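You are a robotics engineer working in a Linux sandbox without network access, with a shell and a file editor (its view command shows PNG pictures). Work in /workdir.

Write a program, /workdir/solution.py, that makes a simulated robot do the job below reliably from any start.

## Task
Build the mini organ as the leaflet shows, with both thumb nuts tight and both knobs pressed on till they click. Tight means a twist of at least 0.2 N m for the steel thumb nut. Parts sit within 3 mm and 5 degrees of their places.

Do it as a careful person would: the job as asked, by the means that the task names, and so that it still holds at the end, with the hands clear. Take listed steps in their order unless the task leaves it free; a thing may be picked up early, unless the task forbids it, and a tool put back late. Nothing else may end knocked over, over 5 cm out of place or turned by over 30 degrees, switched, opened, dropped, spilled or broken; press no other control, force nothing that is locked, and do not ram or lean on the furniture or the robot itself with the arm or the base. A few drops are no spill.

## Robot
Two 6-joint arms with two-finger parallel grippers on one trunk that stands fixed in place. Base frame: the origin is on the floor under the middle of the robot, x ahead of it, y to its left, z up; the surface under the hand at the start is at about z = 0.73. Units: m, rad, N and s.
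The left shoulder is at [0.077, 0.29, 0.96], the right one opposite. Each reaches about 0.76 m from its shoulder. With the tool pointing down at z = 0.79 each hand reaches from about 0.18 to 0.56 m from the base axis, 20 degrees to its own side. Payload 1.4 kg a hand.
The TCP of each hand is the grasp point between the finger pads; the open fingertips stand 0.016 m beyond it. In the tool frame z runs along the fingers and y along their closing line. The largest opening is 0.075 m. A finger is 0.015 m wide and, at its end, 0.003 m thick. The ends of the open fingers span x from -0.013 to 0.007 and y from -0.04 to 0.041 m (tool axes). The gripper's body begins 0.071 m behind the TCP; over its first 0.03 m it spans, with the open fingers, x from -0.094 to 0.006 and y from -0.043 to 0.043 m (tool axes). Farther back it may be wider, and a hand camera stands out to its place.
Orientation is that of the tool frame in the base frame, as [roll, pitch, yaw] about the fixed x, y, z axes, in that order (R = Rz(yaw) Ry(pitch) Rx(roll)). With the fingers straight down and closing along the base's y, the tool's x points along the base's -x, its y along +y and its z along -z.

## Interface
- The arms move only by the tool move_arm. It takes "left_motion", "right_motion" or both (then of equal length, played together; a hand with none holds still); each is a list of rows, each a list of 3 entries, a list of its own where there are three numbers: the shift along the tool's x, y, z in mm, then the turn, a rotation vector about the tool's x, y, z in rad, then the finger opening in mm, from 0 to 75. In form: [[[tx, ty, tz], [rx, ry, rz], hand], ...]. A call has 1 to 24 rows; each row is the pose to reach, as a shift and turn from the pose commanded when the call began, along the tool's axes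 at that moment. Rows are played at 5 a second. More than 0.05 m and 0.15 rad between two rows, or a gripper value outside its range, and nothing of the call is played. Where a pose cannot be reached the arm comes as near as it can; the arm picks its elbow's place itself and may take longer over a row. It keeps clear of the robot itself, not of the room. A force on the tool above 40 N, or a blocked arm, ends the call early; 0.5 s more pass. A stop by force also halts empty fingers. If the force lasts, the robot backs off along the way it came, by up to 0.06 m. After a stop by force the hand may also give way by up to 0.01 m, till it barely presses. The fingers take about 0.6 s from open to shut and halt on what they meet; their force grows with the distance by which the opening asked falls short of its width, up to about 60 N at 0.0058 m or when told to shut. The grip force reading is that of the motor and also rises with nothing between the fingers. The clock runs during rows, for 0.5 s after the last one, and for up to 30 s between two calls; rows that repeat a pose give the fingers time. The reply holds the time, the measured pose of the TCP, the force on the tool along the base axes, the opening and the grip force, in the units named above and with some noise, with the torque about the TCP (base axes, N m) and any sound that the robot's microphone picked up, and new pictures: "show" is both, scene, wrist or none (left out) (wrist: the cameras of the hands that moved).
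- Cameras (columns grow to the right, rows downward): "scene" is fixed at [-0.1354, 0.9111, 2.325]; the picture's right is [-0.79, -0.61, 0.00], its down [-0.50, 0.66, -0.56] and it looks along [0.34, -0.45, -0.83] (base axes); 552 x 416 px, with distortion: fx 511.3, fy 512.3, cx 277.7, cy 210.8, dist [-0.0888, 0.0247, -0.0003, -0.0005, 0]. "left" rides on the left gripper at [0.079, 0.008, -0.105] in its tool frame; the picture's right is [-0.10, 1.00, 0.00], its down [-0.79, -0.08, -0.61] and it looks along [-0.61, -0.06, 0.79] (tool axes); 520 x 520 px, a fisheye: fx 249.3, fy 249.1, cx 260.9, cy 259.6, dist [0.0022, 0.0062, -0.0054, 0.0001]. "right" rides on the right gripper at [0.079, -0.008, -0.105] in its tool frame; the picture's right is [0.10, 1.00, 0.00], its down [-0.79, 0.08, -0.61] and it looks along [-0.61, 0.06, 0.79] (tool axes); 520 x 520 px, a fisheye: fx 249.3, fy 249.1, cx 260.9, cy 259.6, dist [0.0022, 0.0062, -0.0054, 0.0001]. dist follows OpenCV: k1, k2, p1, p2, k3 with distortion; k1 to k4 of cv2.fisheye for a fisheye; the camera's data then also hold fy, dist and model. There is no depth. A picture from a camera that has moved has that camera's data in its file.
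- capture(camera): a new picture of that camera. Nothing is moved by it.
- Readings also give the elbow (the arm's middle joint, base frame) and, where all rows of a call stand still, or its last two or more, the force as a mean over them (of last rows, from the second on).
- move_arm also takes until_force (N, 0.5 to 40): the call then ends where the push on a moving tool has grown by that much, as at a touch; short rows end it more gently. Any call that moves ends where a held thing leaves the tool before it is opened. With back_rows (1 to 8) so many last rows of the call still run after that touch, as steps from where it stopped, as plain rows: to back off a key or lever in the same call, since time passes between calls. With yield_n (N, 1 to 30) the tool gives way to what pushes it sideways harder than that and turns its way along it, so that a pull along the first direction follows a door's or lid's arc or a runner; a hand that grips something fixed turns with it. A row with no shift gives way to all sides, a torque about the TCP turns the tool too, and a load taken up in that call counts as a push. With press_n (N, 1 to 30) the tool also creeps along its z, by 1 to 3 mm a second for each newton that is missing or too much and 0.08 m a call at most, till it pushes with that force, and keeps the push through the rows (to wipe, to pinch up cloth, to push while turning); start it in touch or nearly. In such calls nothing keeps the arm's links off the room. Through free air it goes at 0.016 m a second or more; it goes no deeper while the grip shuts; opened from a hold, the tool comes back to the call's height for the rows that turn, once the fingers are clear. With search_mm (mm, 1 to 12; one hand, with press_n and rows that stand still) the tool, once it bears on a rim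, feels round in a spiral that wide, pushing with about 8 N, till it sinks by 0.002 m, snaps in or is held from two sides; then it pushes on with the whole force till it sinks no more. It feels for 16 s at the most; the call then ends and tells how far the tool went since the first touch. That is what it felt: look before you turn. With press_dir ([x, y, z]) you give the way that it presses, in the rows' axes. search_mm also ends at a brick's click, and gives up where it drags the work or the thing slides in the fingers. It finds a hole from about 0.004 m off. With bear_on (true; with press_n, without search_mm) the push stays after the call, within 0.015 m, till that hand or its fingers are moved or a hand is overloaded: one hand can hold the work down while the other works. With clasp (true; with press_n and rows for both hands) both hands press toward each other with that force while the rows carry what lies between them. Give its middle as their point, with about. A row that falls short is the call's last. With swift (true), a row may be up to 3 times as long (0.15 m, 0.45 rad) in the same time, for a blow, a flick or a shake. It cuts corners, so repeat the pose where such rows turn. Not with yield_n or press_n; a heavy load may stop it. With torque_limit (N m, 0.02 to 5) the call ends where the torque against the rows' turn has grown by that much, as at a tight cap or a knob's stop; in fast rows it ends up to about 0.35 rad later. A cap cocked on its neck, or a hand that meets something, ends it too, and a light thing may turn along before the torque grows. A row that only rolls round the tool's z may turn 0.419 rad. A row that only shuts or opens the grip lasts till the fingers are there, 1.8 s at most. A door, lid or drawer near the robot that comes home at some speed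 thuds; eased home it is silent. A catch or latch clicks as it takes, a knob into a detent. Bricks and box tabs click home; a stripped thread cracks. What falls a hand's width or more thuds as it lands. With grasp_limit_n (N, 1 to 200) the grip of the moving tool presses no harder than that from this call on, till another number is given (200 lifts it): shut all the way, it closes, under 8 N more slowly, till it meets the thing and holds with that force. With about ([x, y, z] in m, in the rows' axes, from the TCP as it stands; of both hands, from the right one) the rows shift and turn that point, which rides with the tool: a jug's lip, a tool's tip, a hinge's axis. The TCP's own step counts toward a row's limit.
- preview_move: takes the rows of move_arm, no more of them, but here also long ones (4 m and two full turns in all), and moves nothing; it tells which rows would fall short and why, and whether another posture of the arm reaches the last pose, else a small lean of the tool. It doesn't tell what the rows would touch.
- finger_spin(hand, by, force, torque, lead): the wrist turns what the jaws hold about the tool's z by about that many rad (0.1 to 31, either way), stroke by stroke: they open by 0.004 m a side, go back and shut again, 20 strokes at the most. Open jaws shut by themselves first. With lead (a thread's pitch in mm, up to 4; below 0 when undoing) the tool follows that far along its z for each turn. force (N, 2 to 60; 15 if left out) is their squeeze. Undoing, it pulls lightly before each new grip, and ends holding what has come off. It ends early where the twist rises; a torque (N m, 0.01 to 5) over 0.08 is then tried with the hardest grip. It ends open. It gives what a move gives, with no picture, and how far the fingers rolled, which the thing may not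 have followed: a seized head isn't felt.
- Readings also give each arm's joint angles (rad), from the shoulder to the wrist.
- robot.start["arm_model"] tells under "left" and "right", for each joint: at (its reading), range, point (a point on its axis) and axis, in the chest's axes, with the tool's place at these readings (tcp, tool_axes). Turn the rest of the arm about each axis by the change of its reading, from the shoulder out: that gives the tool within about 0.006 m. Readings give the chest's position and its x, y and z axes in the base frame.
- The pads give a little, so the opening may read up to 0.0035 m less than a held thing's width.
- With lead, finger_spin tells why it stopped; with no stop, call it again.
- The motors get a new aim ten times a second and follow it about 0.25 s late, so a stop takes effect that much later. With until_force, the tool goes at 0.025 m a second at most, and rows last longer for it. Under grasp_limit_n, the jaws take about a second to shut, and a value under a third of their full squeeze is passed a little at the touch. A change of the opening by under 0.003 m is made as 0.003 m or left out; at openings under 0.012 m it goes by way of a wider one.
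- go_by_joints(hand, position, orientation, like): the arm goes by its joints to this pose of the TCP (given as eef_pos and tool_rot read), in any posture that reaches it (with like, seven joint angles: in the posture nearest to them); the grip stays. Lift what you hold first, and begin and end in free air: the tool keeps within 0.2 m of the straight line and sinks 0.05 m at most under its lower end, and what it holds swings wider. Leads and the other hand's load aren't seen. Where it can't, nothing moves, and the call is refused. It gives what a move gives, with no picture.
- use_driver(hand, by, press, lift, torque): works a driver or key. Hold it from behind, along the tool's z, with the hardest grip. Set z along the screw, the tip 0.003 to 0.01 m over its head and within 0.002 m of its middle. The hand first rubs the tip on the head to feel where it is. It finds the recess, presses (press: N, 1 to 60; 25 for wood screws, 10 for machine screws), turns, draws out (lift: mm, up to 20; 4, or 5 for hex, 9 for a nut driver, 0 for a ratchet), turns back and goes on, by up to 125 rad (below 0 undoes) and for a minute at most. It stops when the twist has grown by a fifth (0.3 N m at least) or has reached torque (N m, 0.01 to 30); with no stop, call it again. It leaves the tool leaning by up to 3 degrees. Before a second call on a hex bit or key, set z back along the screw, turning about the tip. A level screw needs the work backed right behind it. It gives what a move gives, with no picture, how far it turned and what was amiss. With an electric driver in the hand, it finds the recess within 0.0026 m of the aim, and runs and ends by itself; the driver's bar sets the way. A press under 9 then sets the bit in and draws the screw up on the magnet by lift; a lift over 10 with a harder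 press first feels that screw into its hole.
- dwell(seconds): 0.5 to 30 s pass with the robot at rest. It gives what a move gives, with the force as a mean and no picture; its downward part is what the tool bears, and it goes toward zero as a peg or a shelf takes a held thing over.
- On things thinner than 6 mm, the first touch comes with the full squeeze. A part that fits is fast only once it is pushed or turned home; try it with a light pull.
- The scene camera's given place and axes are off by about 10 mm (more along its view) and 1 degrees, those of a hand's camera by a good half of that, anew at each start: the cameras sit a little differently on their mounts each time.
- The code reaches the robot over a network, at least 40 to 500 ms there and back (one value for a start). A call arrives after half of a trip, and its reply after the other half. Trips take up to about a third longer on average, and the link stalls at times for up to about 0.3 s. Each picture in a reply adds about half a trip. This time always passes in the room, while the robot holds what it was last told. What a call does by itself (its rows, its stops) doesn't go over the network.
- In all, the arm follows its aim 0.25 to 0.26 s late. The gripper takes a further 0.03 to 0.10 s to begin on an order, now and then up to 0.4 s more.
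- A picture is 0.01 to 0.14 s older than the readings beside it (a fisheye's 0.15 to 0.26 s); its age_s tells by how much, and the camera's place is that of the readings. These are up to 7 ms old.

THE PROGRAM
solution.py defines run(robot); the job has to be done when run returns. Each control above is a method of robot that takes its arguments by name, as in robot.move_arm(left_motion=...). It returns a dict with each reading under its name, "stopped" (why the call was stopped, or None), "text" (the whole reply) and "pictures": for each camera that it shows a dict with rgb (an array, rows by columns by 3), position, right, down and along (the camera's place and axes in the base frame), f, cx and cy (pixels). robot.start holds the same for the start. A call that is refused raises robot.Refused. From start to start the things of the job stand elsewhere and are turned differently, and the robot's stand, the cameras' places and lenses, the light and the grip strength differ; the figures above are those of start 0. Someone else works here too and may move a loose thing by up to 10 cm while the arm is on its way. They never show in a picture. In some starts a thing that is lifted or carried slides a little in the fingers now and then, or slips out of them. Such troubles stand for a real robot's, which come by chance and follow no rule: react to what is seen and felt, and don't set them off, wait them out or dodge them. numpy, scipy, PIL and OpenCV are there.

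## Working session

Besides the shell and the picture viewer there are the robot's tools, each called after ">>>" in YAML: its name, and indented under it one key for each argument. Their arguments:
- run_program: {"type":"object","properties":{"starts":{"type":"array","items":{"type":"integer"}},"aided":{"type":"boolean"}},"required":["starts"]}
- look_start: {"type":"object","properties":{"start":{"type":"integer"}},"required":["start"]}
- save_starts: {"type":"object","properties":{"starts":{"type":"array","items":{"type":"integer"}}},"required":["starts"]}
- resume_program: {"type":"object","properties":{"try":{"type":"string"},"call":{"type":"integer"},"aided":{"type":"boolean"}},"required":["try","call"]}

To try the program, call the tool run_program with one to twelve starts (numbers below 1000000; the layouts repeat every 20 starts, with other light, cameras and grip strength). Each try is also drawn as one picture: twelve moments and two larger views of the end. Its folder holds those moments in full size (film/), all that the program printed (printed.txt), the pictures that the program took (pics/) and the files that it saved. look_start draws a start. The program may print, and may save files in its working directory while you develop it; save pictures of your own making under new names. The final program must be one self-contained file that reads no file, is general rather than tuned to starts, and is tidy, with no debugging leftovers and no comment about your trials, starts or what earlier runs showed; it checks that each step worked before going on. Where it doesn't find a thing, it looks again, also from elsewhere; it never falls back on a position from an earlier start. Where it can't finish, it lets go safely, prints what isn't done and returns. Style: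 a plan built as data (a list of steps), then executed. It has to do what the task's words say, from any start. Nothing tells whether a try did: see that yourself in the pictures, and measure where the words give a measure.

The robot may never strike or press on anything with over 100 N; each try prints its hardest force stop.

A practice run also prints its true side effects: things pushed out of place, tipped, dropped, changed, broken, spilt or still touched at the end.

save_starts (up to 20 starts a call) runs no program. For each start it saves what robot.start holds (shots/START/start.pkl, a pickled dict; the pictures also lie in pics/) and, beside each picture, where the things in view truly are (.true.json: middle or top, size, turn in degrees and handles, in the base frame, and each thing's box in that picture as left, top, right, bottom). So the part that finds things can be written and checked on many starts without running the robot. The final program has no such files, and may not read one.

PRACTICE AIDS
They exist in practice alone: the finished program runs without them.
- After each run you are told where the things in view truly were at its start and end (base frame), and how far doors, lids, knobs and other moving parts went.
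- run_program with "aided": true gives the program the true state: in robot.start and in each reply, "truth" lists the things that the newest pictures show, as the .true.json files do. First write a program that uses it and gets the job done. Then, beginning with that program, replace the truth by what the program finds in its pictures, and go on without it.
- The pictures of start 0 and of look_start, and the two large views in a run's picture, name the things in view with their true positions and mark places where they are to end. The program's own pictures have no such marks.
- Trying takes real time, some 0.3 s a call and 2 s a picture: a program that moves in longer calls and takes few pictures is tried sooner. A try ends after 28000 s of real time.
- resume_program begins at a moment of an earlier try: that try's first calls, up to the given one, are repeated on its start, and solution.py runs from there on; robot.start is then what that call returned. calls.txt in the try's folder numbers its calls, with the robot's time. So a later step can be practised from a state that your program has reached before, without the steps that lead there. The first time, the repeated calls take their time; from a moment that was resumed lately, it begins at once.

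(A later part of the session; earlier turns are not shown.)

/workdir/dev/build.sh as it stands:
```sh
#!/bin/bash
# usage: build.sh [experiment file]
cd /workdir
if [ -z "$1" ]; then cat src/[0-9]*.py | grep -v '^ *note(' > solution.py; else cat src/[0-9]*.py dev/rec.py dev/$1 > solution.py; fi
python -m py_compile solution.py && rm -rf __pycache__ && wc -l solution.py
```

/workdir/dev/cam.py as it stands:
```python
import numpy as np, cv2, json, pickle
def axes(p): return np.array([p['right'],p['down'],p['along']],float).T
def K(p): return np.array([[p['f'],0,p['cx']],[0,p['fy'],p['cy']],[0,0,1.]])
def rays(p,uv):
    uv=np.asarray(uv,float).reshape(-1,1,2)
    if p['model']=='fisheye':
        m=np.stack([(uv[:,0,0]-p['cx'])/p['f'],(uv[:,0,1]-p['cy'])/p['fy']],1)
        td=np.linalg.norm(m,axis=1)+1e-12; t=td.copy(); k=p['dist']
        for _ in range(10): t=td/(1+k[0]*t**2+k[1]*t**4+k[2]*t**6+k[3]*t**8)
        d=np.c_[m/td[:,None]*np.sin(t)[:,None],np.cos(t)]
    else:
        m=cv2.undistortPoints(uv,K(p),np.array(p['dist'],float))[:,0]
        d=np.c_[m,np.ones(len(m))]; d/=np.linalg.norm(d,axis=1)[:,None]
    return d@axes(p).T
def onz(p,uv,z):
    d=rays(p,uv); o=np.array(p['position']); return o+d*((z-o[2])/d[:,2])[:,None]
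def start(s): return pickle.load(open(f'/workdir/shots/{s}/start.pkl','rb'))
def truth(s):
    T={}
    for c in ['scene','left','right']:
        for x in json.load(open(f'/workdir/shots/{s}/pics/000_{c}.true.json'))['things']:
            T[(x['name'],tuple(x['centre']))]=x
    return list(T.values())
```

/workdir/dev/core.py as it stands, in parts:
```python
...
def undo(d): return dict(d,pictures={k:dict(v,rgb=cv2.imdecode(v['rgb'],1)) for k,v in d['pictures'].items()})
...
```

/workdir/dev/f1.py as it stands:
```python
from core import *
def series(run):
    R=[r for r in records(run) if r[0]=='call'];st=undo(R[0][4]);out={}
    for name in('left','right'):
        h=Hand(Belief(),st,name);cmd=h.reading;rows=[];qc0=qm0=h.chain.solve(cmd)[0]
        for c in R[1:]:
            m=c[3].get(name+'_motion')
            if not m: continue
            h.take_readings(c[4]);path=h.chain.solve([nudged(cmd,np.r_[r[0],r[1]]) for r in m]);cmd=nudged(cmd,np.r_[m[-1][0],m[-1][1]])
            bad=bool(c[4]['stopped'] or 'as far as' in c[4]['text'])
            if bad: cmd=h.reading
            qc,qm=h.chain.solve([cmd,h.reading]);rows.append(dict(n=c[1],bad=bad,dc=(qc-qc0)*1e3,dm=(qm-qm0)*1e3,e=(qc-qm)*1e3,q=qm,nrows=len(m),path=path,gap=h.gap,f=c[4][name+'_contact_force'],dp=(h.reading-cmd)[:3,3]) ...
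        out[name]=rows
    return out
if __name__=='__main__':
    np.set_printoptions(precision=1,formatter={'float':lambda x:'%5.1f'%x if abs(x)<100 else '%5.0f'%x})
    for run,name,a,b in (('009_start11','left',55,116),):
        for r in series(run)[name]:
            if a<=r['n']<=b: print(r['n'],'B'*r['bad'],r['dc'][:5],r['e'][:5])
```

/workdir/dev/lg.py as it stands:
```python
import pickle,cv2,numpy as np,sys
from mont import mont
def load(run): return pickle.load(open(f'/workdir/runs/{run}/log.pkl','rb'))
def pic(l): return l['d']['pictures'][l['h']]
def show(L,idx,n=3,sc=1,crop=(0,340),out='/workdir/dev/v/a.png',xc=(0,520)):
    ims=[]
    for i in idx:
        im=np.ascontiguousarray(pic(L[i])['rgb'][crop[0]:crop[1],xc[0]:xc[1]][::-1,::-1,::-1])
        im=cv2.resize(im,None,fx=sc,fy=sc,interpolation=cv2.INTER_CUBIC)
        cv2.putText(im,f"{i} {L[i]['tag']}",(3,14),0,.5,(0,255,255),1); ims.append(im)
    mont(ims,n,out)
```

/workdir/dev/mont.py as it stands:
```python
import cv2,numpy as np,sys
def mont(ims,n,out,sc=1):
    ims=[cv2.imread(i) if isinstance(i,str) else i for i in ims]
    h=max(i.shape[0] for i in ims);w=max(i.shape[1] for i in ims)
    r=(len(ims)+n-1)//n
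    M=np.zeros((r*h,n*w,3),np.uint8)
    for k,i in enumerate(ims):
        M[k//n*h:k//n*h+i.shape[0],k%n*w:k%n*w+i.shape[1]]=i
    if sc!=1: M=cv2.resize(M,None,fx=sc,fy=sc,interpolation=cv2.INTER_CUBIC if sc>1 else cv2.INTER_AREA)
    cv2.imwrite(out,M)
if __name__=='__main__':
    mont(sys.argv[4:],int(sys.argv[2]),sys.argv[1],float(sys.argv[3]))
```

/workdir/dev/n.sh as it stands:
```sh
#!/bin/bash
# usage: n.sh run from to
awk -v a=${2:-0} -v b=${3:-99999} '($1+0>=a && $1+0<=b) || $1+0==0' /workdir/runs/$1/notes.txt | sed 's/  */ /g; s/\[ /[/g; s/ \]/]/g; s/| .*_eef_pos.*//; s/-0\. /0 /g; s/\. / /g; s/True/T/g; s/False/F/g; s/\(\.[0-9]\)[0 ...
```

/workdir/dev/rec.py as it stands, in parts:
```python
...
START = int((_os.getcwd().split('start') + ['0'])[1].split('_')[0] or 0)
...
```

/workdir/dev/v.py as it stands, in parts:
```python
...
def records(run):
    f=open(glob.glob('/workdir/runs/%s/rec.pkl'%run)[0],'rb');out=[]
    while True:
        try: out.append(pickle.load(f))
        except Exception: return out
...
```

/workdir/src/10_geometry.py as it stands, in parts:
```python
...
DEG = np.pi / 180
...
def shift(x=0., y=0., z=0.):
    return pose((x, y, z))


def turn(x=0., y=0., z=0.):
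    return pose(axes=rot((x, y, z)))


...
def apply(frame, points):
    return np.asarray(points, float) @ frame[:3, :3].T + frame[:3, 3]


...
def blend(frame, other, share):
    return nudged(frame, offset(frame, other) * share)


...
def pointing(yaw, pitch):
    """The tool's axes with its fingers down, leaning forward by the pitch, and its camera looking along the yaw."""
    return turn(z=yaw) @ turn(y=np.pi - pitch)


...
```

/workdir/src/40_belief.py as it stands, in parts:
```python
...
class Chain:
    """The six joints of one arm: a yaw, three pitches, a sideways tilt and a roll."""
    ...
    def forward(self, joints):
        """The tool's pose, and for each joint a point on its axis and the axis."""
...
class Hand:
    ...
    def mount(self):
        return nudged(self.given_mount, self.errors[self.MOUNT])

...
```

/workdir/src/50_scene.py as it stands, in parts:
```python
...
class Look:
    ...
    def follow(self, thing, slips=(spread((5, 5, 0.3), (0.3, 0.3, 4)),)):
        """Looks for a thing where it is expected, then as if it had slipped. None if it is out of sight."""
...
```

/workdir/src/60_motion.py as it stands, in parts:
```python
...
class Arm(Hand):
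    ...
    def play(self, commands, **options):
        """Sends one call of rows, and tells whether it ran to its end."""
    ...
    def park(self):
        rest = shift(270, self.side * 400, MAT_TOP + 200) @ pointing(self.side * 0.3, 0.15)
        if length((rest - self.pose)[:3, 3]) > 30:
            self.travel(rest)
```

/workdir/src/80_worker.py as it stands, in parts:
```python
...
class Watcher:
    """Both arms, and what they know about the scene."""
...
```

```bash
cd /workdir/dev; ./n.sh 009_start0 114 132;  ./n.sh 009_start14 32 46; cat > x3.py <<'EOF'
def experiment(r):
    w = Watcher(r); a=w.arms[0]; w.arms[1].park()
    P=shift(400,90,830)@pointing(0,5*DEG); a.follow([P]); rng=np.random.default_rng(START)
    def mv(T,n,s=1):
        c=a.command; a.play([blend(c,T,(1-np.cos(np.pi*(i+1)/n))/2) for i in range(n)]+[T]*s)
    if START==20:
        for n in (2,4,8):
            for k in range(6): mv(shift(z=10)@P,n); mv(P,n)
        for k in range(4): mv(P,1)
        for k in range(12): mv(shift(z=-k)@P,2)
        for k in range(12): mv(shift(y=0.5*k,z=-11)@P,2)
        for k in range(12): mv(shift(x=0.5*k,y=5.5,z=-11)@P,2)
    else:
        n={21:2,22:4,23:7}[START]
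        for k in range(20):
            mv(shift(z=30)@P,4)
            for z in (12,4,0): mv(shift(*rng.normal(0,1,2),z)@P@turn(*rng.normal(0,.004,3)),n)
EOF
./build.sh x3.py
```

```text
114 301 shut [0.5 -0.3 0.1 0.1 0 0.2] gap 9.9 of 10.3 36.2
116 308 carry black key T T in hand [-0.6 0 0 -0.9 -0.5 -0.7] at [0.3 -3 57.4 -1.2 -1 -1.]
117 311 carry black key T T in hand [-0.9 -0.1 0.1 -1 -0.4 -0.8] at [-0.6 -0.8 31.8 -0.4 0 0.2]
118 313 carry black key T T in hand [-1.2 -0.1 -0.1 -1.1 0 -0.8] at [1.1 0.3 24.7 0.1 0.1 -0.]
119 315 carry black key T T in hand [-1.1 0.1 -0.1 -0.5 0.1 -0.9] at [-0.2 1.2 22.6 0.7 0 -0.1]
120 318 carry black key T T in hand [-1 0 0 -0.9 -0.2 -0.8] at [-1.3 -0.5 22.6 -0.5 0.3 0.1]
121 320 carry black key T T in hand [-1.3 0.1 0.4 -0.9 -0.2 -0.7] at [2.4 -0.1 26.7 -0.1 -0.5 0.3]
122 322 carry black key T T in hand [-1 0.2 0.4 -0.5 -0.5 -0.8] at [-1.3 0.9 22.3 0.4 -0.3 -0.3]
123 324 carry black key T T in hand [-1 0.1 0.5 -0.8 -0.7 -0.8] at [0.8 -1.7 19.5 -0.3 -0.4 0.1]
123 324 misfit 14 [0.8 -1.6 19.7 0.8 -1.8 19.2] [0.2, -0.2, 0.8]
124 327 carry black key T T in hand [-1 0 0.3 -0.8 -0.4 -1.] at [-1.5 -0.3 49.6 0 0.4 0.]
125 330 carry black key T T in hand [-1.2 0 0.4 -0.9 -0.3 -0.9] at [0.5 -0.3 32 -0.2 -0.2 -0.]
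126 332 carry black key T T in hand [-2 0.1 0.2 -0.9 -0.5 -0.8] at [0.2 -0.4 24.7 -0.1 -0.3 0.]
127 334 carry black key T T in hand [-1.9 0.2 0.6 -0.8 -1 -0.8] at [-0.9 -0.6 13.7 0.1 -0.3 0.3]
127 334 misfit 14 [-0.9 -0.5 13.9 -0.9 -0.8 13.5] [0.2, -0.7, 1.0]
128 336 carry black key T T in hand [-1.7 0.1 0.6 -0.8 -1.3 -0.8] at [-0.5 -0.2 5.8 0.2 -0.3 -0.3]
128 336 misfit 6 [-0.5 -0.4 6 -0.5 0 5.5] [-0.2, 0.2, 0.6]
129 338 carry black key T T in hand [-1.8 0.2 0.7 -0.5 -1.3 -0.9] at [-0.7 -0.4 3.1 -0.1 0.4 -0.2]
129 338 misfit -1.0 [-0.7 -0.5 2.8 -0.7 -0.2 3.4] [-2.1, 0.2, 2.3]
132 344 SEATED black key T [0.3 -0.4 0.2 0.3 -1.3 1.4] [0.3 -0.8 0.7 0.2 0.9 0.7]
132 344 end cpu 37.8
 32 125 SEATED board F [0 0 0 0 0 -0.] [0 0 0 0 0 0.]
 32 125 plan cover right cost 0.5 tips [0 0 3.4] pitch 10 F
 35 136 pick cover right 70.0 moved [0 0.2 0 0 0 -0.1] miss [0.8 0.3 1.1]
 36 139 pick cover right 14.8 moved [0 0.1 -0.1 0.1 0 -0.1] miss [1.4 -0.2 19.9]
 37 142 steer [1.9 -0.3 20.8] [-0.6 0.1 0.1]
 38 144 steer [1.5 0.4 15.7] [-0.1 0.2 -0.2]
 39 146 STOP move_arm stopped in row 5 (right hand): the force on the tool passed its limit at 42 N (the readings are from after the stop); the commanded pose is now the measured one t: 146.
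 39 146 steer [-6.9 2.2 24.] [1.5 0.6 -1.1]
 40 148 steer [4.9 1.4 31.1] [-0.8 0.5 -0.4]
 41 151 STOP move_arm stopped in row 7 (right hand): the force on the tool passed its limit at 42 N (the readings are from after the stop); the commanded pose is now the measured one t: 150.
 41 151 steer [-5.1 2.6 34.9] [1.4 0.9 -1.]
 42 153 steer [5.8 2.4 30.6] [-1 0.5 -0.3]
 43 155 shut [2.5 -6.2 30.5 1 -0.5 0.3] gap 23.0 of 58.5 59.9
 45 164 plan cover right cost 0.5 tips [0 0 3.4] pitch 10 F
 46 167 pick cover right 70.0 moved [0 0.1 0 0 0 -0.] miss [3 -1.1 -15.5]
1654 solution.py
```

>>> run_program:
  starts: [20,21,22,23]

```text
start 20: the program ran to its end; ended at 143 s after 78 calls; force stops 0; side effects: none; picture: runs/010_start20/film.png
truly, at the start (base frame, m): mini organ case middle [0.494, 0.024, 0.769], turned -89.0 degrees; loose white key middle [0.542, 0.262, 0.746], turned -90.0 degrees; loose white key middle [0.366, 0.26, 0.746], turned -89.0 degrees; loose white key middle [0.581, 0.465, 0.746], turned -78.0 degrees; loose white key middle [0.366, 0.203, 0.746], turned -88.0 degrees; loose white key middle [0.541, 0.317, 0.746], turned -88.0 degrees; loose white key middle [0.556, 0.225, 0.746], turned 91.0 degrees; loose white key middle [0.338, 0.302, 0.746], turned -94.0 degrees; loose white key middle [0.541, 0.393, 0.746], turned 92.0 degrees; loose black key middle [0.35, -0.122, 0.751], turned -139.0 degrees; loose black key middle [0.348, -0.2, 0.751], turned -88.0 degrees; loose black key middle [0.342, -0.336, 0.751], turned -92.0 degrees; loose black key middle [0.349, -0.296, 0.751], turned -87.0 degrees; loose black key middle [0.444, -0.41, 0.751], turned -89.0 degrees; contact strip middle [0.357, 0.026, 0.742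], turned -77.0 degrees; encoder circuit board middle [0.465, -0.221, 0.763], turned -89.0 degrees
truly, at the end (base frame, m): mini organ case middle [0.494, 0.024, 0.769], turned -89.0 degrees; loose white key middle [0.542, 0.262, 0.746], turned -90.0 degrees; loose white key middle [0.366, 0.26, 0.746], turned -89.0 degrees; loose white key middle [0.581, 0.465, 0.746], turned -78.0 degrees; loose white key middle [0.366, 0.203, 0.746], turned -88.0 degrees; loose white key middle [0.541, 0.317, 0.746], turned -88.0 degrees; loose white key middle [0.556, 0.225, 0.746], turned 91.0 degrees; loose white key middle [0.338, 0.302, 0.746], turned -94.0 degrees; loose white key middle [0.541, 0.393, 0.746], turned 92.0 degrees; loose black key middle [0.35, -0.122, 0.751], turned -139.0 degrees; loose black key middle [0.348, -0.2, 0.751], turned -88.0 degrees; loose black key middle [0.342, -0.336, 0.751], turned -92.0 degrees; loose black key middle [0.349, -0.296, 0.751], turned -87.0 degrees; loose black key middle [0.444, -0.41, 0.751], turned -89.0 degrees; contact strip middle [0.357, 0.026, 0.742], turned -77.0 degrees; encoder circuit board middle [0.465, -0.221, 0.763], turned -89.0 degrees
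calls 78 t 142.7 cpu 1

start 21: the program ran to its end; ended at 126 s after 82 calls; force stops 0; side effects: none; picture: runs/010_start21/film.png
truly, at the start (base frame, m): mini organ case middle [0.393, 0.077, 0.769], turned -90.0 degrees; loose white key middle [0.443, 0.314, 0.746], turned -91.0 degrees; loose white key middle [0.267, 0.314, 0.746], turned -90.0 degrees; loose white key middle [0.515, 0.482, 0.746], turned -72.0 degrees; loose white key middle [0.206, 0.182, 0.746], turned 180.0 degrees; loose white key middle [0.542, 0.367, 0.745], turned 96.0 degrees; loose white key middle [0.443, 0.258, 0.746], turned -89.0 degrees; loose white key middle [0.267, 0.371, 0.746], turned -92.0 degrees; loose white key middle [0.399, 0.421, 0.746], turned 165.0 degrees; loose black key middle [0.27, -0.086, 0.751], turned -93.0 degrees; loose black key middle [0.243, -0.145, 0.751], turned -89.0 degrees; loose black key middle [0.243, -0.194, 0.751], turned -91.0 degrees; loose black key middle [0.28, -0.239, 0.751], turned 106.0 degrees; loose black key middle [0.217, -0.335, 0.751], turned -48.0 degrees; contact strip middle [0.238, 0.077, 0.742], turned -90.0 degrees; encoder circuit board middle [0.36, -0.168, 0.763], turned -90.0 degrees
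truly, at the end (base frame, m): mini organ case middle [0.393, 0.077, 0.769], turned -90.0 degrees; loose white key middle [0.443, 0.314, 0.746], turned -91.0 degrees; loose white key middle [0.267, 0.314, 0.746], turned -90.0 degrees; loose white key middle [0.515, 0.482, 0.746], turned -72.0 degrees; loose white key middle [0.206, 0.182, 0.746], turned 180.0 degrees; loose white key middle [0.542, 0.367, 0.745], turned 96.0 degrees; loose white key middle [0.443, 0.258, 0.746], turned -89.0 degrees; loose white key middle [0.267, 0.371, 0.746], turned -92.0 degrees; loose white key middle [0.399, 0.421, 0.746], turned 165.0 degrees; loose black key middle [0.27, -0.086, 0.751], turned -93.0 degrees; loose black key middle [0.243, -0.145, 0.751], turned -89.0 degrees; loose black key middle [0.243, -0.194, 0.751], turned -91.0 degrees; loose black key middle [0.28, -0.239, 0.751], turned 106.0 degrees; loose black key middle [0.217, -0.335, 0.751], turned -48.0 degrees; contact strip middle [0.238, 0.077, 0.742], turned -90.0 degrees; encoder circuit board middle [0.36, -0.168, 0.763], turned -90.0 degrees
calls 82 t 125.9 cpu 1

start 22: the program ran to its end; ended at 150 s after 82 calls; force stops 0; side effects: none; picture: runs/010_start22/film.png
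truly, at the start (base frame, m): mini organ case middle [0.535, 0.023, 0.769], turned -90.0 degrees; loose white key middle [0.585, 0.26, 0.746], turned -91.0 degrees; loose white key middle [0.409, 0.26, 0.746], turned -90.0 degrees; loose white key middle [0.585, 0.428, 0.746], turned -92.0 degrees; loose white key middle [0.409, 0.203, 0.746], turned -88.0 degrees; loose white key middle [0.585, 0.315, 0.746], turned -88.0 degrees; loose white key middle [0.585, 0.204, 0.746], turned -89.0 degrees; loose white key middle [0.416, 0.315, 0.746], turned 76.0 degrees; loose white key middle [0.585, 0.372, 0.746], turned -90.0 degrees; loose black key middle [0.386, -0.152, 0.751], turned -92.0 degrees; loose black key middle [0.386, -0.2, 0.751], turned -89.0 degrees; loose black key middle [0.4, -0.247, 0.751], turned -105.0 degrees; loose black key middle [0.408, -0.328, 0.751], turned -112.0 degrees; loose black key middle [0.364, -0.397, 0.751], turned -83.0 degrees; contact strip middle [0.383, 0.008, 0.742], turned -64.0 degrees; encoder circuit board middle [0.503, -0.222, 0.763], turned -90.0 degrees
truly, at the end (base frame, m): mini organ case middle [0.535, 0.023, 0.769], turned -90.0 degrees; loose white key middle [0.585, 0.26, 0.746], turned -91.0 degrees; loose white key middle [0.409, 0.26, 0.746], turned -90.0 degrees; loose white key middle [0.585, 0.428, 0.746], turned -92.0 degrees; loose white key middle [0.409, 0.203, 0.746], turned -88.0 degrees; loose white key middle [0.585, 0.315, 0.746], turned -88.0 degrees; loose white key middle [0.585, 0.204, 0.746], turned -89.0 degrees; loose white key middle [0.416, 0.315, 0.746], turned 76.0 degrees; loose white key middle [0.585, 0.372, 0.746], turned -90.0 degrees; loose black key middle [0.386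, -0.152, 0.751], turned -92.0 degrees; loose black key middle [0.386, -0.2, 0.751], turned -89.0 degrees; loose black key middle [0.4, -0.247, 0.751], turned -105.0 degrees; loose black key middle [0.408, -0.328, 0.751], turned -112.0 degrees; loose black key middle [0.364, -0.397, 0.751], turned -83.0 degrees; contact strip middle [0.383, 0.008, 0.742], turned -64.0 degrees; encoder circuit board middle [0.503, -0.222, 0.763], turned -90.0 degrees
calls 82 t 149.8 cpu 1

start 23: the program ran to its end; ended at 188 s after 82 calls; force stops 0; side effects: none; picture: runs/010_start23/film.png
truly, at the start (base frame, m): mini organ case middle [0.535, -0.027, 0.769], turned -90.0 degrees; loose white key middle [0.585, 0.21, 0.746], turned -91.0 degrees; loose white key middle [0.409, 0.21, 0.746], turned -90.0 degrees; loose white key middle [0.626, 0.382, 0.746], turned 95.0 degrees; loose white key middle [0.409, 0.153, 0.746], turned -88.0 degrees; loose white key middle [0.668, 0.272, 0.746], turned -90.0 degrees; loose white key middle [0.585, 0.154, 0.746], turned -89.0 degrees; loose white key middle [0.403, 0.271, 0.746], turned -82.0 degrees; loose white key middle [0.688, 0.313, 0.745], turned 91.0 degrees; loose black key middle [0.363, -0.197, 0.751], turned -112.0 degrees; loose black key middle [0.551, -0.414, 0.751], turned -11.0 degrees; loose black key middle [0.386, -0.298, 0.751], turned -91.0 degrees; loose black key middle [0.36, -0.38, 0.751], turned -6.0 degrees; loose black key middle [0.438, -0.431, 0.751], turned -10.0 degrees; contact strip middle [0.38, -0.027, 0.742], turned -90.0 degrees; encoder circuit board middle [0.495, -0.261, 0.763], turned -96.0 degrees
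truly, at the end (base frame, m): mini organ case middle [0.535, -0.027, 0.769], turned -90.0 degrees; loose white key middle [0.585, 0.21, 0.746], turned -91.0 degrees; loose white key middle [0.409, 0.21, 0.746], turned -90.0 degrees; loose white key middle [0.626, 0.382, 0.746], turned 95.0 degrees; loose white key middle [0.409, 0.153, 0.746], turned -88.0 degrees; loose white key middle [0.668, 0.272, 0.746], turned -90.0 degrees; loose white key middle [0.585, 0.154, 0.746], turned -89.0 degrees; loose white key middle [0.403, 0.271, 0.746], turned -82.0 degrees; loose white key middle [0.688, 0.313, 0.745], turned 91.0 degrees; loose black key middle [0.363, -0.197, 0.751], turned -112.0 degrees; loose black key middle [0.551, -0.414, 0.751], turned -11.0 degrees; loose black key middle [0.386, -0.298, 0.751], turned -91.0 degrees; loose black key middle [0.36, -0.38, 0.751], turned -6.0 degrees; loose black key middle [0.438, -0.431, 0.751], turned -10.0 degrees; contact strip middle [0.38, -0.027, 0.742], turned -90.0 degrees; encoder circuit board middle [0.495, -0.261, 0.763], turned -96.0 degrees
calls 82 t 187.4 cpu 1
```

```bash
cd /workdir/dev; cat > f2.py <<'EOF'
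from f1 import *
np.set_printoptions(precision=1,formatter={'float':lambda x:'%5.1f'%x if abs(x)<100 else '%5.0f'%x})
S=series('010_start20')['left'];m=np.mean([r['e'] for r in S],0)
for r in S[1:9]+S[25:60]: print(r['n'],r['nrows'],(r['e']-m)[:5],r['dp'])
for s in (21,22,23):
    S=series('010_start%d'%s)['left'][1:]
    for k in range(4): print(s,k,np.std([r['e'] for r in S[k::4]],0),np.mean([r['dp'] for r in S[k::4]],0),np.std([r['dp'] for r in S[k::4]],0))
EOF
python f2.py
```

```text
3 3 [  0.9  -7.3  -4.8   5.3   1.1] [ -1.4   0.5  -3.4]
4 3 [  2.3   3.2   6.9  -4.6   2.4] [  1.2  -0.6   3.3]
5 3 [  1.6  -9.5   1.0  -0.8   0.4] [ -1.1   0.8  -2.9]
6 3 [  1.9   2.7   8.4  -4.3   0.5] [  1.7  -0.7   3.4]
7 3 [  1.1 -11.4   3.7  -1.7   0.4] [ -0.8   0.4  -3.0]
8 3 [  1.8   3.4   4.1  -0.3   1.3] [  1.3  -0.7   2.7]
9 3 [  1.6  -8.5  -3.5   0.9   1.4] [ -2.0   1.1  -3.5]
10 3 [  1.2   4.0   3.0  -3.2   1.2] [  0.3  -0.3   2.7]
27 9 [  1.2  -7.0  -6.5   6.8   1.1] [ -1.5   0.7  -3.7]
28 9 [  1.1   5.3  -0.4  -0.4   0.5] [  0.1  -0.2   2.4]
29 9 [  0.6  -8.8  -1.5   5.4   0.1] [ -0.6   0.1  -3.3]
30 9 [  0.4   3.4   4.7  -1.8  -0.4] [  1.0  -0.8   2.8]
31 9 [  2.8  -7.6  -2.9   2.8  -0.6] [ -0.9   1.4  -3.1]
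32 9 [  0.2   1.1   8.0  -4.5   0.6] [  1.0  -1.1   2.7]
33 9 [  0.8 -10.3  -4.5   5.4   0.3] [ -1.6   0.7  -4.5]
34 9 [  0.2   2.0   4.2  -3.5  -0.6] [  0.3  -0.5   2.2]
35 9 [  0.8  -9.1  -2.8   2.4   0.3] [ -1.6   0.7  -3.6]
36 9 [  0.9   3.0   4.8  -3.2   0.7] [  0.7  -0.6   2.7]
37 9 [  0.1  -7.2  -5.4   4.8  -0.7] [ -1.7   0.6  -3.5]
38 9 [  1.1   3.6   0.3  -0.2   1.0] [  0.1  -0.3   1.9]
39 2 [  0.7   2.6   1.1  -1.1  -0.7] [  0.1  -0.2   1.7]
40 2 [  0.5   2.9   0.6  -0.9  -0.8] [  0.0  -0.2   1.7]
41 2 [  0.5   2.9   0.6  -0.9  -0.8] [  0.0  -0.2   1.7]
42 2 [  0.5   2.8   0.4  -0.5  -0.8] [  0.0  -0.2   1.6]
43 3 [  0.5   2.8   0.4  -0.5  -0.8] [  0.0  -0.2   1.6]
44 3 [ -0.1   3.7  -0.5  -0.6  -0.7] [ -0.3  -0.3   1.8]
45 3 [  0.5   4.6  -1.1  -0.9  -0.6] [ -0.3  -0.0   2.0]
46 3 [  0.2   4.1  -0.4  -2.8   0.4] [ -0.7  -0.1   2.0]
47 3 [ -0.2   6.1  -0.1  -1.5   0.6] [ -0.2  -0.6   2.8]
48 3 [  1.8   3.3   2.5  -1.3   0.6] [  0.7  -0.2   2.3]
49 3 [  1.0   4.2   4.4  -4.1   0.7] [  0.6  -0.5   3.1]
50 3 [  0.2   2.9   7.1  -5.5   0.6] [  0.8  -1.0   3.2]
51 3 [  0.6   1.7   7.0  -4.2   0.6] [  1.0  -0.9   2.7]
52 3 [ -0.0   3.3  -0.5  -0.1  -0.6] [ -0.2  -0.3   1.6]
53 3 [  0.3   3.8   0.4  -1.5  -0.6] [ -0.1  -0.2   2.0]
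54 3 [  0.6   6.2  -1.1  -0.5   0.6] [ -0.1  -0.3   2.6]
55 3 [  0.6   6.1  -1.3  -0.2   0.6] [ -0.1  -0.3   2.5]
56 3 [  0.5   3.6   0.7  -1.7  -0.8] [  0.0  -0.2   2.0]
57 3 [ -0.5   2.7   2.3  -2.4  -0.8] [  0.0  -0.7   2.0]
58 3 [ -0.8   2.0   3.5  -2.9  -0.9] [  0.1  -0.9   2.0]
59 3 [ -0.5   1.2  -0.5  -0.4  -0.7] [ -0.6  -0.4   0.8]
60 3 [ -1.5   0.3   1.0  -1.1  -0.8] [ -0.6  -0.9   0.8]
61 3 [ -1.3  -0.7   2.8  -1.7  -0.6] [ -0.3  -0.9   0.8]
21 0 [  1.4   3.1   5.4   4.7   2.0   2.6] [ -1.5   0.5  -3.5] [  0.5   0.5   1.1]
21 1 [  2.0   3.0   5.5   3.8   2.7   2.4] [  0.0  -0.2   2.2] [  0.7   0.8   0.8]
21 2 [  1.6   3.2   6.4   5.0   2.5   3.3] [ -0.3  -0.2   1.7] [  0.8   0.6   1.0]
21 3 [  1.4   3.0   3.7   3.2   2.3   3.7] [ -0.0  -0.5   1.8] [  0.5   0.6   0.8]
22 0 [  1.5   2.4   3.8   2.9   1.9   2.2] [ -1.5   0.3  -3.5] [  0.5   0.5   0.3]
22 1 [  1.4   2.0   3.7   3.6   2.9   2.3] [  0.2  -0.8   2.6] [  0.5   0.5   0.6]
22 2 [  1.6   2.1   4.2   3.8   2.2   2.8] [ -0.1  -0.8   2.4] [  0.5   0.4   0.7]
22 3 [  1.8   3.8   3.4   3.5   3.1   3.9] [ -0.0  -0.5   1.8] [  0.5   0.6   1.3]
23 0 [  1.6   3.9   6.7   4.9   2.3   2.7] [ -1.1   1.1  -3.3] [  0.8   0.5   0.7]
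23 1 [  1.4   3.3   5.5   4.9   2.5   2.6] [  0.6   0.2   2.9] [  0.6   0.6   0.9]
23 2 [  2.2   4.1   5.0   3.8   2.6   3.0] [  0.7   0.1   2.1] [  0.5   0.8   0.8]
23 3 [  1.5   3.3   4.1   4.2   2.5   2.9] [  0.0   0.3   1.8] [  0.6   0.4   1.0]
```

```bash
cd /workdir/dev; cat > f3.py <<'EOF'
from f1 import *
from scipy.optimize import least_squares
np.set_printoptions(precision=2)
for side in (0,1):
    M=[]
    for f in glob.glob('w/*.pkl'):
        a=pickle.load(open(f,'rb')).arms[side];M.append(np.r_[a.mount[:3,3],a.given_mount[:3,3],a.errors[a.FLANGE][:3]])
    print(np.mean(M,0),np.std(M,0))
ch=a.chain
D=[]
for s in (20,21,22,23):
    S=series('010_start%d'%s)['left'];ch=Chain(undo(records('010_start%d'%s)[0][4]),'left')
    T,p,ax=ch.forward(S[5]['q']);J=np.cross(ax,apply(T,(0,0,16))-p).T/1000;D.append((S,J))
def res(x,det=False):
    F,W,g=x[:6],x[6:12],x[12];out=[]
    for S,J in D:
        pull=np.sign(S[0]['dc']);b=S[0]['e']-F*pull
        for i,r in enumerate(S[1:]):
            pull=np.sign(r['dc'])+(pull-np.sign(r['dc']))*np.exp(-abs(r['dc'])/W);e=r['e']-b-F*pull;b=b+g*e
            out.append(np.r_[J@e,e*.06])
    return np.array(out) if det else np.ravel(out)
for g in (0.15,0.3,0.5,1):
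    r=least_squares(lambda x:res(np.r_[x,g]),np.r_[2,5,3,3,3,3,4,8,6,6,6,6.],bounds=(0.1,60));print(g,r.x,res(np.r_[r.x,g],True).std(0)[:3])
EOF
python f3.py
```

```text
[  79.37    7.31 -101.57   79.25    7.71 -104.95    0.23   -0.04   -1.14] [4.56 2.15 3.79 0.14 0.29 0.21 0.25 0.12 0.77]
[  79.22   -7.76 -105.11   79.15   -7.65 -104.32    0.28    0.2    -1.53] [4.82 3.33 5.62 0.34 0.2  0.26 0.23 0.27 1.13]
0.15 [ 2.17  5.98  2.78  2.3   1.44  2.68  5.34  5.31  3.86 11.99  2.77  3.62] [0.57 0.46 0.81]
0.3 [2.49 5.91 2.91 2.41 1.87 2.83 5.9  4.92 3.84 3.75 3.74 4.21] [0.59 0.46 0.84]
0.5 [2.83 5.87 3.   2.51 2.29 2.78 6.54 4.58 4.04 2.37 4.82 4.5 ] [0.61 0.48 0.89]
1 [3.84 5.88 3.18 2.67 3.45 2.49 8.73 4.23 4.51 1.41 8.12 4.94] [0.72 0.56 1.09]
```

```bash
cd /workdir/dev; ./n.sh 009_start11 62 116 | grep -v 'steer\|pick\|misfit' | sed 's/carry//; s/in hand//' | awk 'NR<5||NR>11' | cut -c1-120 | head -34; python - <<'EOF'
from core import *
for r in records('009_start0'):
    if r[0]=='call' and r[1] in (41,42,43,44): print(r[1],r[4]['left_finger_gap'],r[4]['left_grip_force'],r[4]['left_eef_pos'],len(r[3]['left_motion']))
print(r[4]['text'] if r[0]=='call' else '')
EOF
```

```text
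 63 194 shut [1.8 0.2 1.6 -0.1 0 0.] gap 15.6 of 16.6 33.1
 65 200  C/F key T T  [-1.5 0.1 -1.2 0 -0.1 -0.1] at [3 2.2 52.5 0.3 -1.2 0.5]
 66 203  C/F key T T  [-1.5 0.1 -1.1 0 -0.1 -0.1] at [0 -0.9 30.7 -0.1 -0.1 -0.7]
 67 206  C/F key T T  [-1.5 0.1 -1.1 0.2 -0.1 -0.1] at [-0.7 -0.4 23.6 0.1 0.2 0.]
 77 228 SEATED C/F key T [0.1 -0.6 0.2 0.1 -0.3 0.5] [0.1 -0.5 0.3 0 0.2 -0.2]
 77 228 plan C/F key left cost 0.2 tips [22 2.9 6.] pitch 0 F
 82 244 shut [-0.1 0.4 -0.6 0 -0.1 -0.2] gap 15.6 of 16.6 32.5
 84 251  C/F key T T  [0.1 0.1 2.6 0.4 0 0.2] at [2.7 0.7 52.8 0.7 -0.9 0.4]
 85 254  C/F key T T  [0.1 0.1 2.6 0.6 0 0.2] at [-0.9 6.3 29.2 1.2 0.6 -0.3]
 86 256  C/F key T T  [0.2 0.2 2.7 0.7 0.1 0.2] at [1.1 -3.8 24.5 -0.4 -0.3 0.2]
 87 258  C/F key T T  [0.1 0.2 2.7 0.8 0.1 0.2] at [-1.4 -1.2 24 0 0.2 -0.3]
 88 261  C/F key T T  [0.2 0.2 2.7 0.9 0.1 0.2] at [0.2 -0.6 23 -0.1 -0.2 -0.]
 89 263  C/F key T T  [0.2 0.2 2.7 0.9 0.1 0.2] at [0.2 -0.3 23.6 0.1 0.1 -0.1]
 90 265  C/F key T T  [0.2 0.2 2.7 0.9 0.1 0.2] at [1.6 -0.2 19.2 0 -0.2 -0.1]
 91 268  C/F key T T  [0.1 0.2 2.7 0.9 0.2 0.2] at [0.9 0.6 45.1 0.2 -0.3 0.3]
 92 271  C/F key T T  [0.1 0.3 2.7 1 0.1 0.2] at [0.1 1.4 31.5 0.3 -0.4 -0.]
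 93 273  C/F key T T  [0.1 0.2 2.7 1 0.1 0.2] at [0.2 0 25 0 -0.1 -0.1]
 94 276  C/F key T T  [0.1 0.2 2.7 1 0.1 0.2] at [1.2 0.2 18.9 0.2 -0.1 0.1]
 95 279  C/F key T T  [0.1 0.3 2.7 1 0.1 0.2] at [1.3 0.3 45.5 0.1 -0.6 0.3]
 96 281  C/F key T T  [0.1 0.2 2.7 1 0.1 0.2] at [0.4 0.9 31.7 0.3 0 -0.]
 97 284  C/F key T T  [0.2 0.2 2.7 1 0.1 0.2] at [-0.3 0.3 23.8 0 0 -0.1]
 98 286  C/F key T T  [0.1 0.2 2.7 1 0.1 0.2] at [1.3 0.1 18.9 0.2 -0.1 0.3]
101 292 SEATED C/F key T [-0.3 -0.6 1.6 -0.3 0.4 2.] [-0.3 -0.1 1.8 -0.3 0.2 -0.5]
101 292 plan D/G/A key left cost 0.2 tips [22 0 6.] pitch 0 F
105 307 shut [-0.5 -0.7 -0.4 0.3 0.1 0.2] gap 10.0 of 10.9 33.1
107 314  D/G/A key T T  [0.5 0.1 2.2 -0.1 -0.2 0.2] at [3.1 1.3 53.3 0.4 -1.5 0.6]
108 317  D/G/A key T T  [0.5 0.1 2.4 0 -0.1 0.2] at [-1.9 -1.3 29.8 -0.5 0.7 -0.6]
109 319  D/G/A key T T  [0.5 0.1 2.4 0 -0.1 0.2] at [0.4 0.4 24 0.2 -0.2 0.2]
110 322  D/G/A key T T  [0.5 0.1 2.4 0.1 -0.1 0.1] at [-0.3 -0.6 14.4 0 0 -0.4]
111 324  D/G/A key T T  [0.5 0.1 2.5 0.2 -0.1 0.1] at [0.8 -0.6 6.2 0 0 0.4]
112 326  D/G/A key T T  [0.5 0.1 2.2 0.3 -0.3 0.3] at [0.2 -0.3 0.7 -0.2 -0.1 -0.]
115 333 SEATED D/G/A key T [0.2 0.1 0.6 0.2 0.1 0.1] [0.2 0.1 0.3 -0.2 -0.3 -0.]
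115 333 end cpu 32.3
41 0.0157 36.4 [0.3849, 0.2044, 0.7586] 2
42 0.0154 35.2 [0.4981, 0.1071, 0.8513] 19
43 0.0154 34.9 [0.4991, 0.1062, 0.8356] 8
44 0.0154 35.3 [0.4472, 0.1285, 0.8041] 12
```

```bash
cd /workdir/dev; cat > f4.py <<'EOF'
from f1 import *
for run in ('009_start14','009_start1','009_start11','009_start0'):
  R={r[1]:r for r in records(run) if r[0]=='call'}
  for name,S in series(run).items():
    ch=Chain(undo(R[0][4]),name);X=[];Y=[];prev=None
    for r in S:
        d=R[r['n']][4];T,p,ax=ch.forward(r['q']);tau=np.cross(ax,T[:3,3]-p)@d[name+'_contact_force']/1000+ax@d[name+'_wrist_torque']
        if prev and not r['bad'] and not prev[2] and abs(r['dc']).max()<300: X.append((r['e']-prev[0])/1000);Y.append(prev[1]-tau)
        prev=(r['e'],tau,r['bad'])
    X,Y=np.array(X),np.array(Y)
    if len(X)>20: print(run,name,len(X),(X*Y).sum(0)/(X*X).sum(0),np.array([np.corrcoef(X[:,i],Y[:,i])[0,1] for i in range(6)]),abs(X).max(0))
EOF
python f4.py; python t5.py 2>&1 | tail -1; cat t5.py
```

```text
009_start14 right 94 [-8.57 74.59 45.2   9.32  5.97  6.36] [-0.06  0.91  0.7   0.74  0.36  0.53] [0.01 0.09 0.05 0.14 0.03 0.02]
009_start1 left 42 [50.88 76.28 62.6   6.67  9.98  4.32] [0.75 0.96 0.74 0.73 0.74 0.51] [0.01 0.04 0.02 0.12 0.07 0.02]
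009_start1 right 48 [62.61  5.6   7.68 -8.41  9.93  7.99] [ 0.32  0.07  0.41 -0.32  0.43  0.41] [0.01 0.07 0.14 0.07 0.04 0.01]
009_start11 left 82 [29.7  31.3  21.49 10.    6.83  0.63] [0.21 0.44 0.21 0.22 0.26 0.04] [0.01 0.03 0.02 0.06 0.01 0.01]
009_start0 left 81 [10.98  1.43 15.81 -6.2   1.62  3.  ] [ 0.06  0.02  0.36 -0.11  0.06  0.19] [0.   0.06 0.1  0.05 0.01 0.01]
IndexError: list index out of range
from t4 import *
run=sys.argv[1];s=int(run.split('start')[1]);want=[int(x) for x in sys.argv[2:]]
R=Replay(run);w=Watcher(R);sc=w.scene;ims=[]
def one(a,n,search):
    before=list(sc.things);k=w.look(a,search);m=k.matches.get(sc.case)
    if not want: print(n,a.name[0],m and (np.array([m.edges,m.paint,m.shown,m.surprise]),(m.step/spread(1,1)).round(1)),sc.case and (sc.case.pose[:3,3].round(),round(lean(sc.case.pose)/DEG,1)),'sur',np.array([x.surprise for x in k.matches.values()][1:5]).round(1),'-',[t.kind for t in before if t not in sc.things])
    if n in want: ims.extend([draw(k.view.lens,k.matches.values(),sc=1.3,label=str(n)),cv2.resize(classes(k.view),None,fx=1.3,fy=1.3)])
for c in R.calls[1:]:
    d=undo(c[4]);a=w.arms['right_motion' in c[3]];a.take_reply(d)
    if d['pictures']: one(a,c[1],bool(sc.case))
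    if want and c[1]>=max(want): break
if ims: mont(ims,2,'v/a.png')
else:
    for a in w.arms: print((a.errors/a.ERRORS).reshape(-1,6)[[0,1,2,3,6,7]].round(1).tolist())
```

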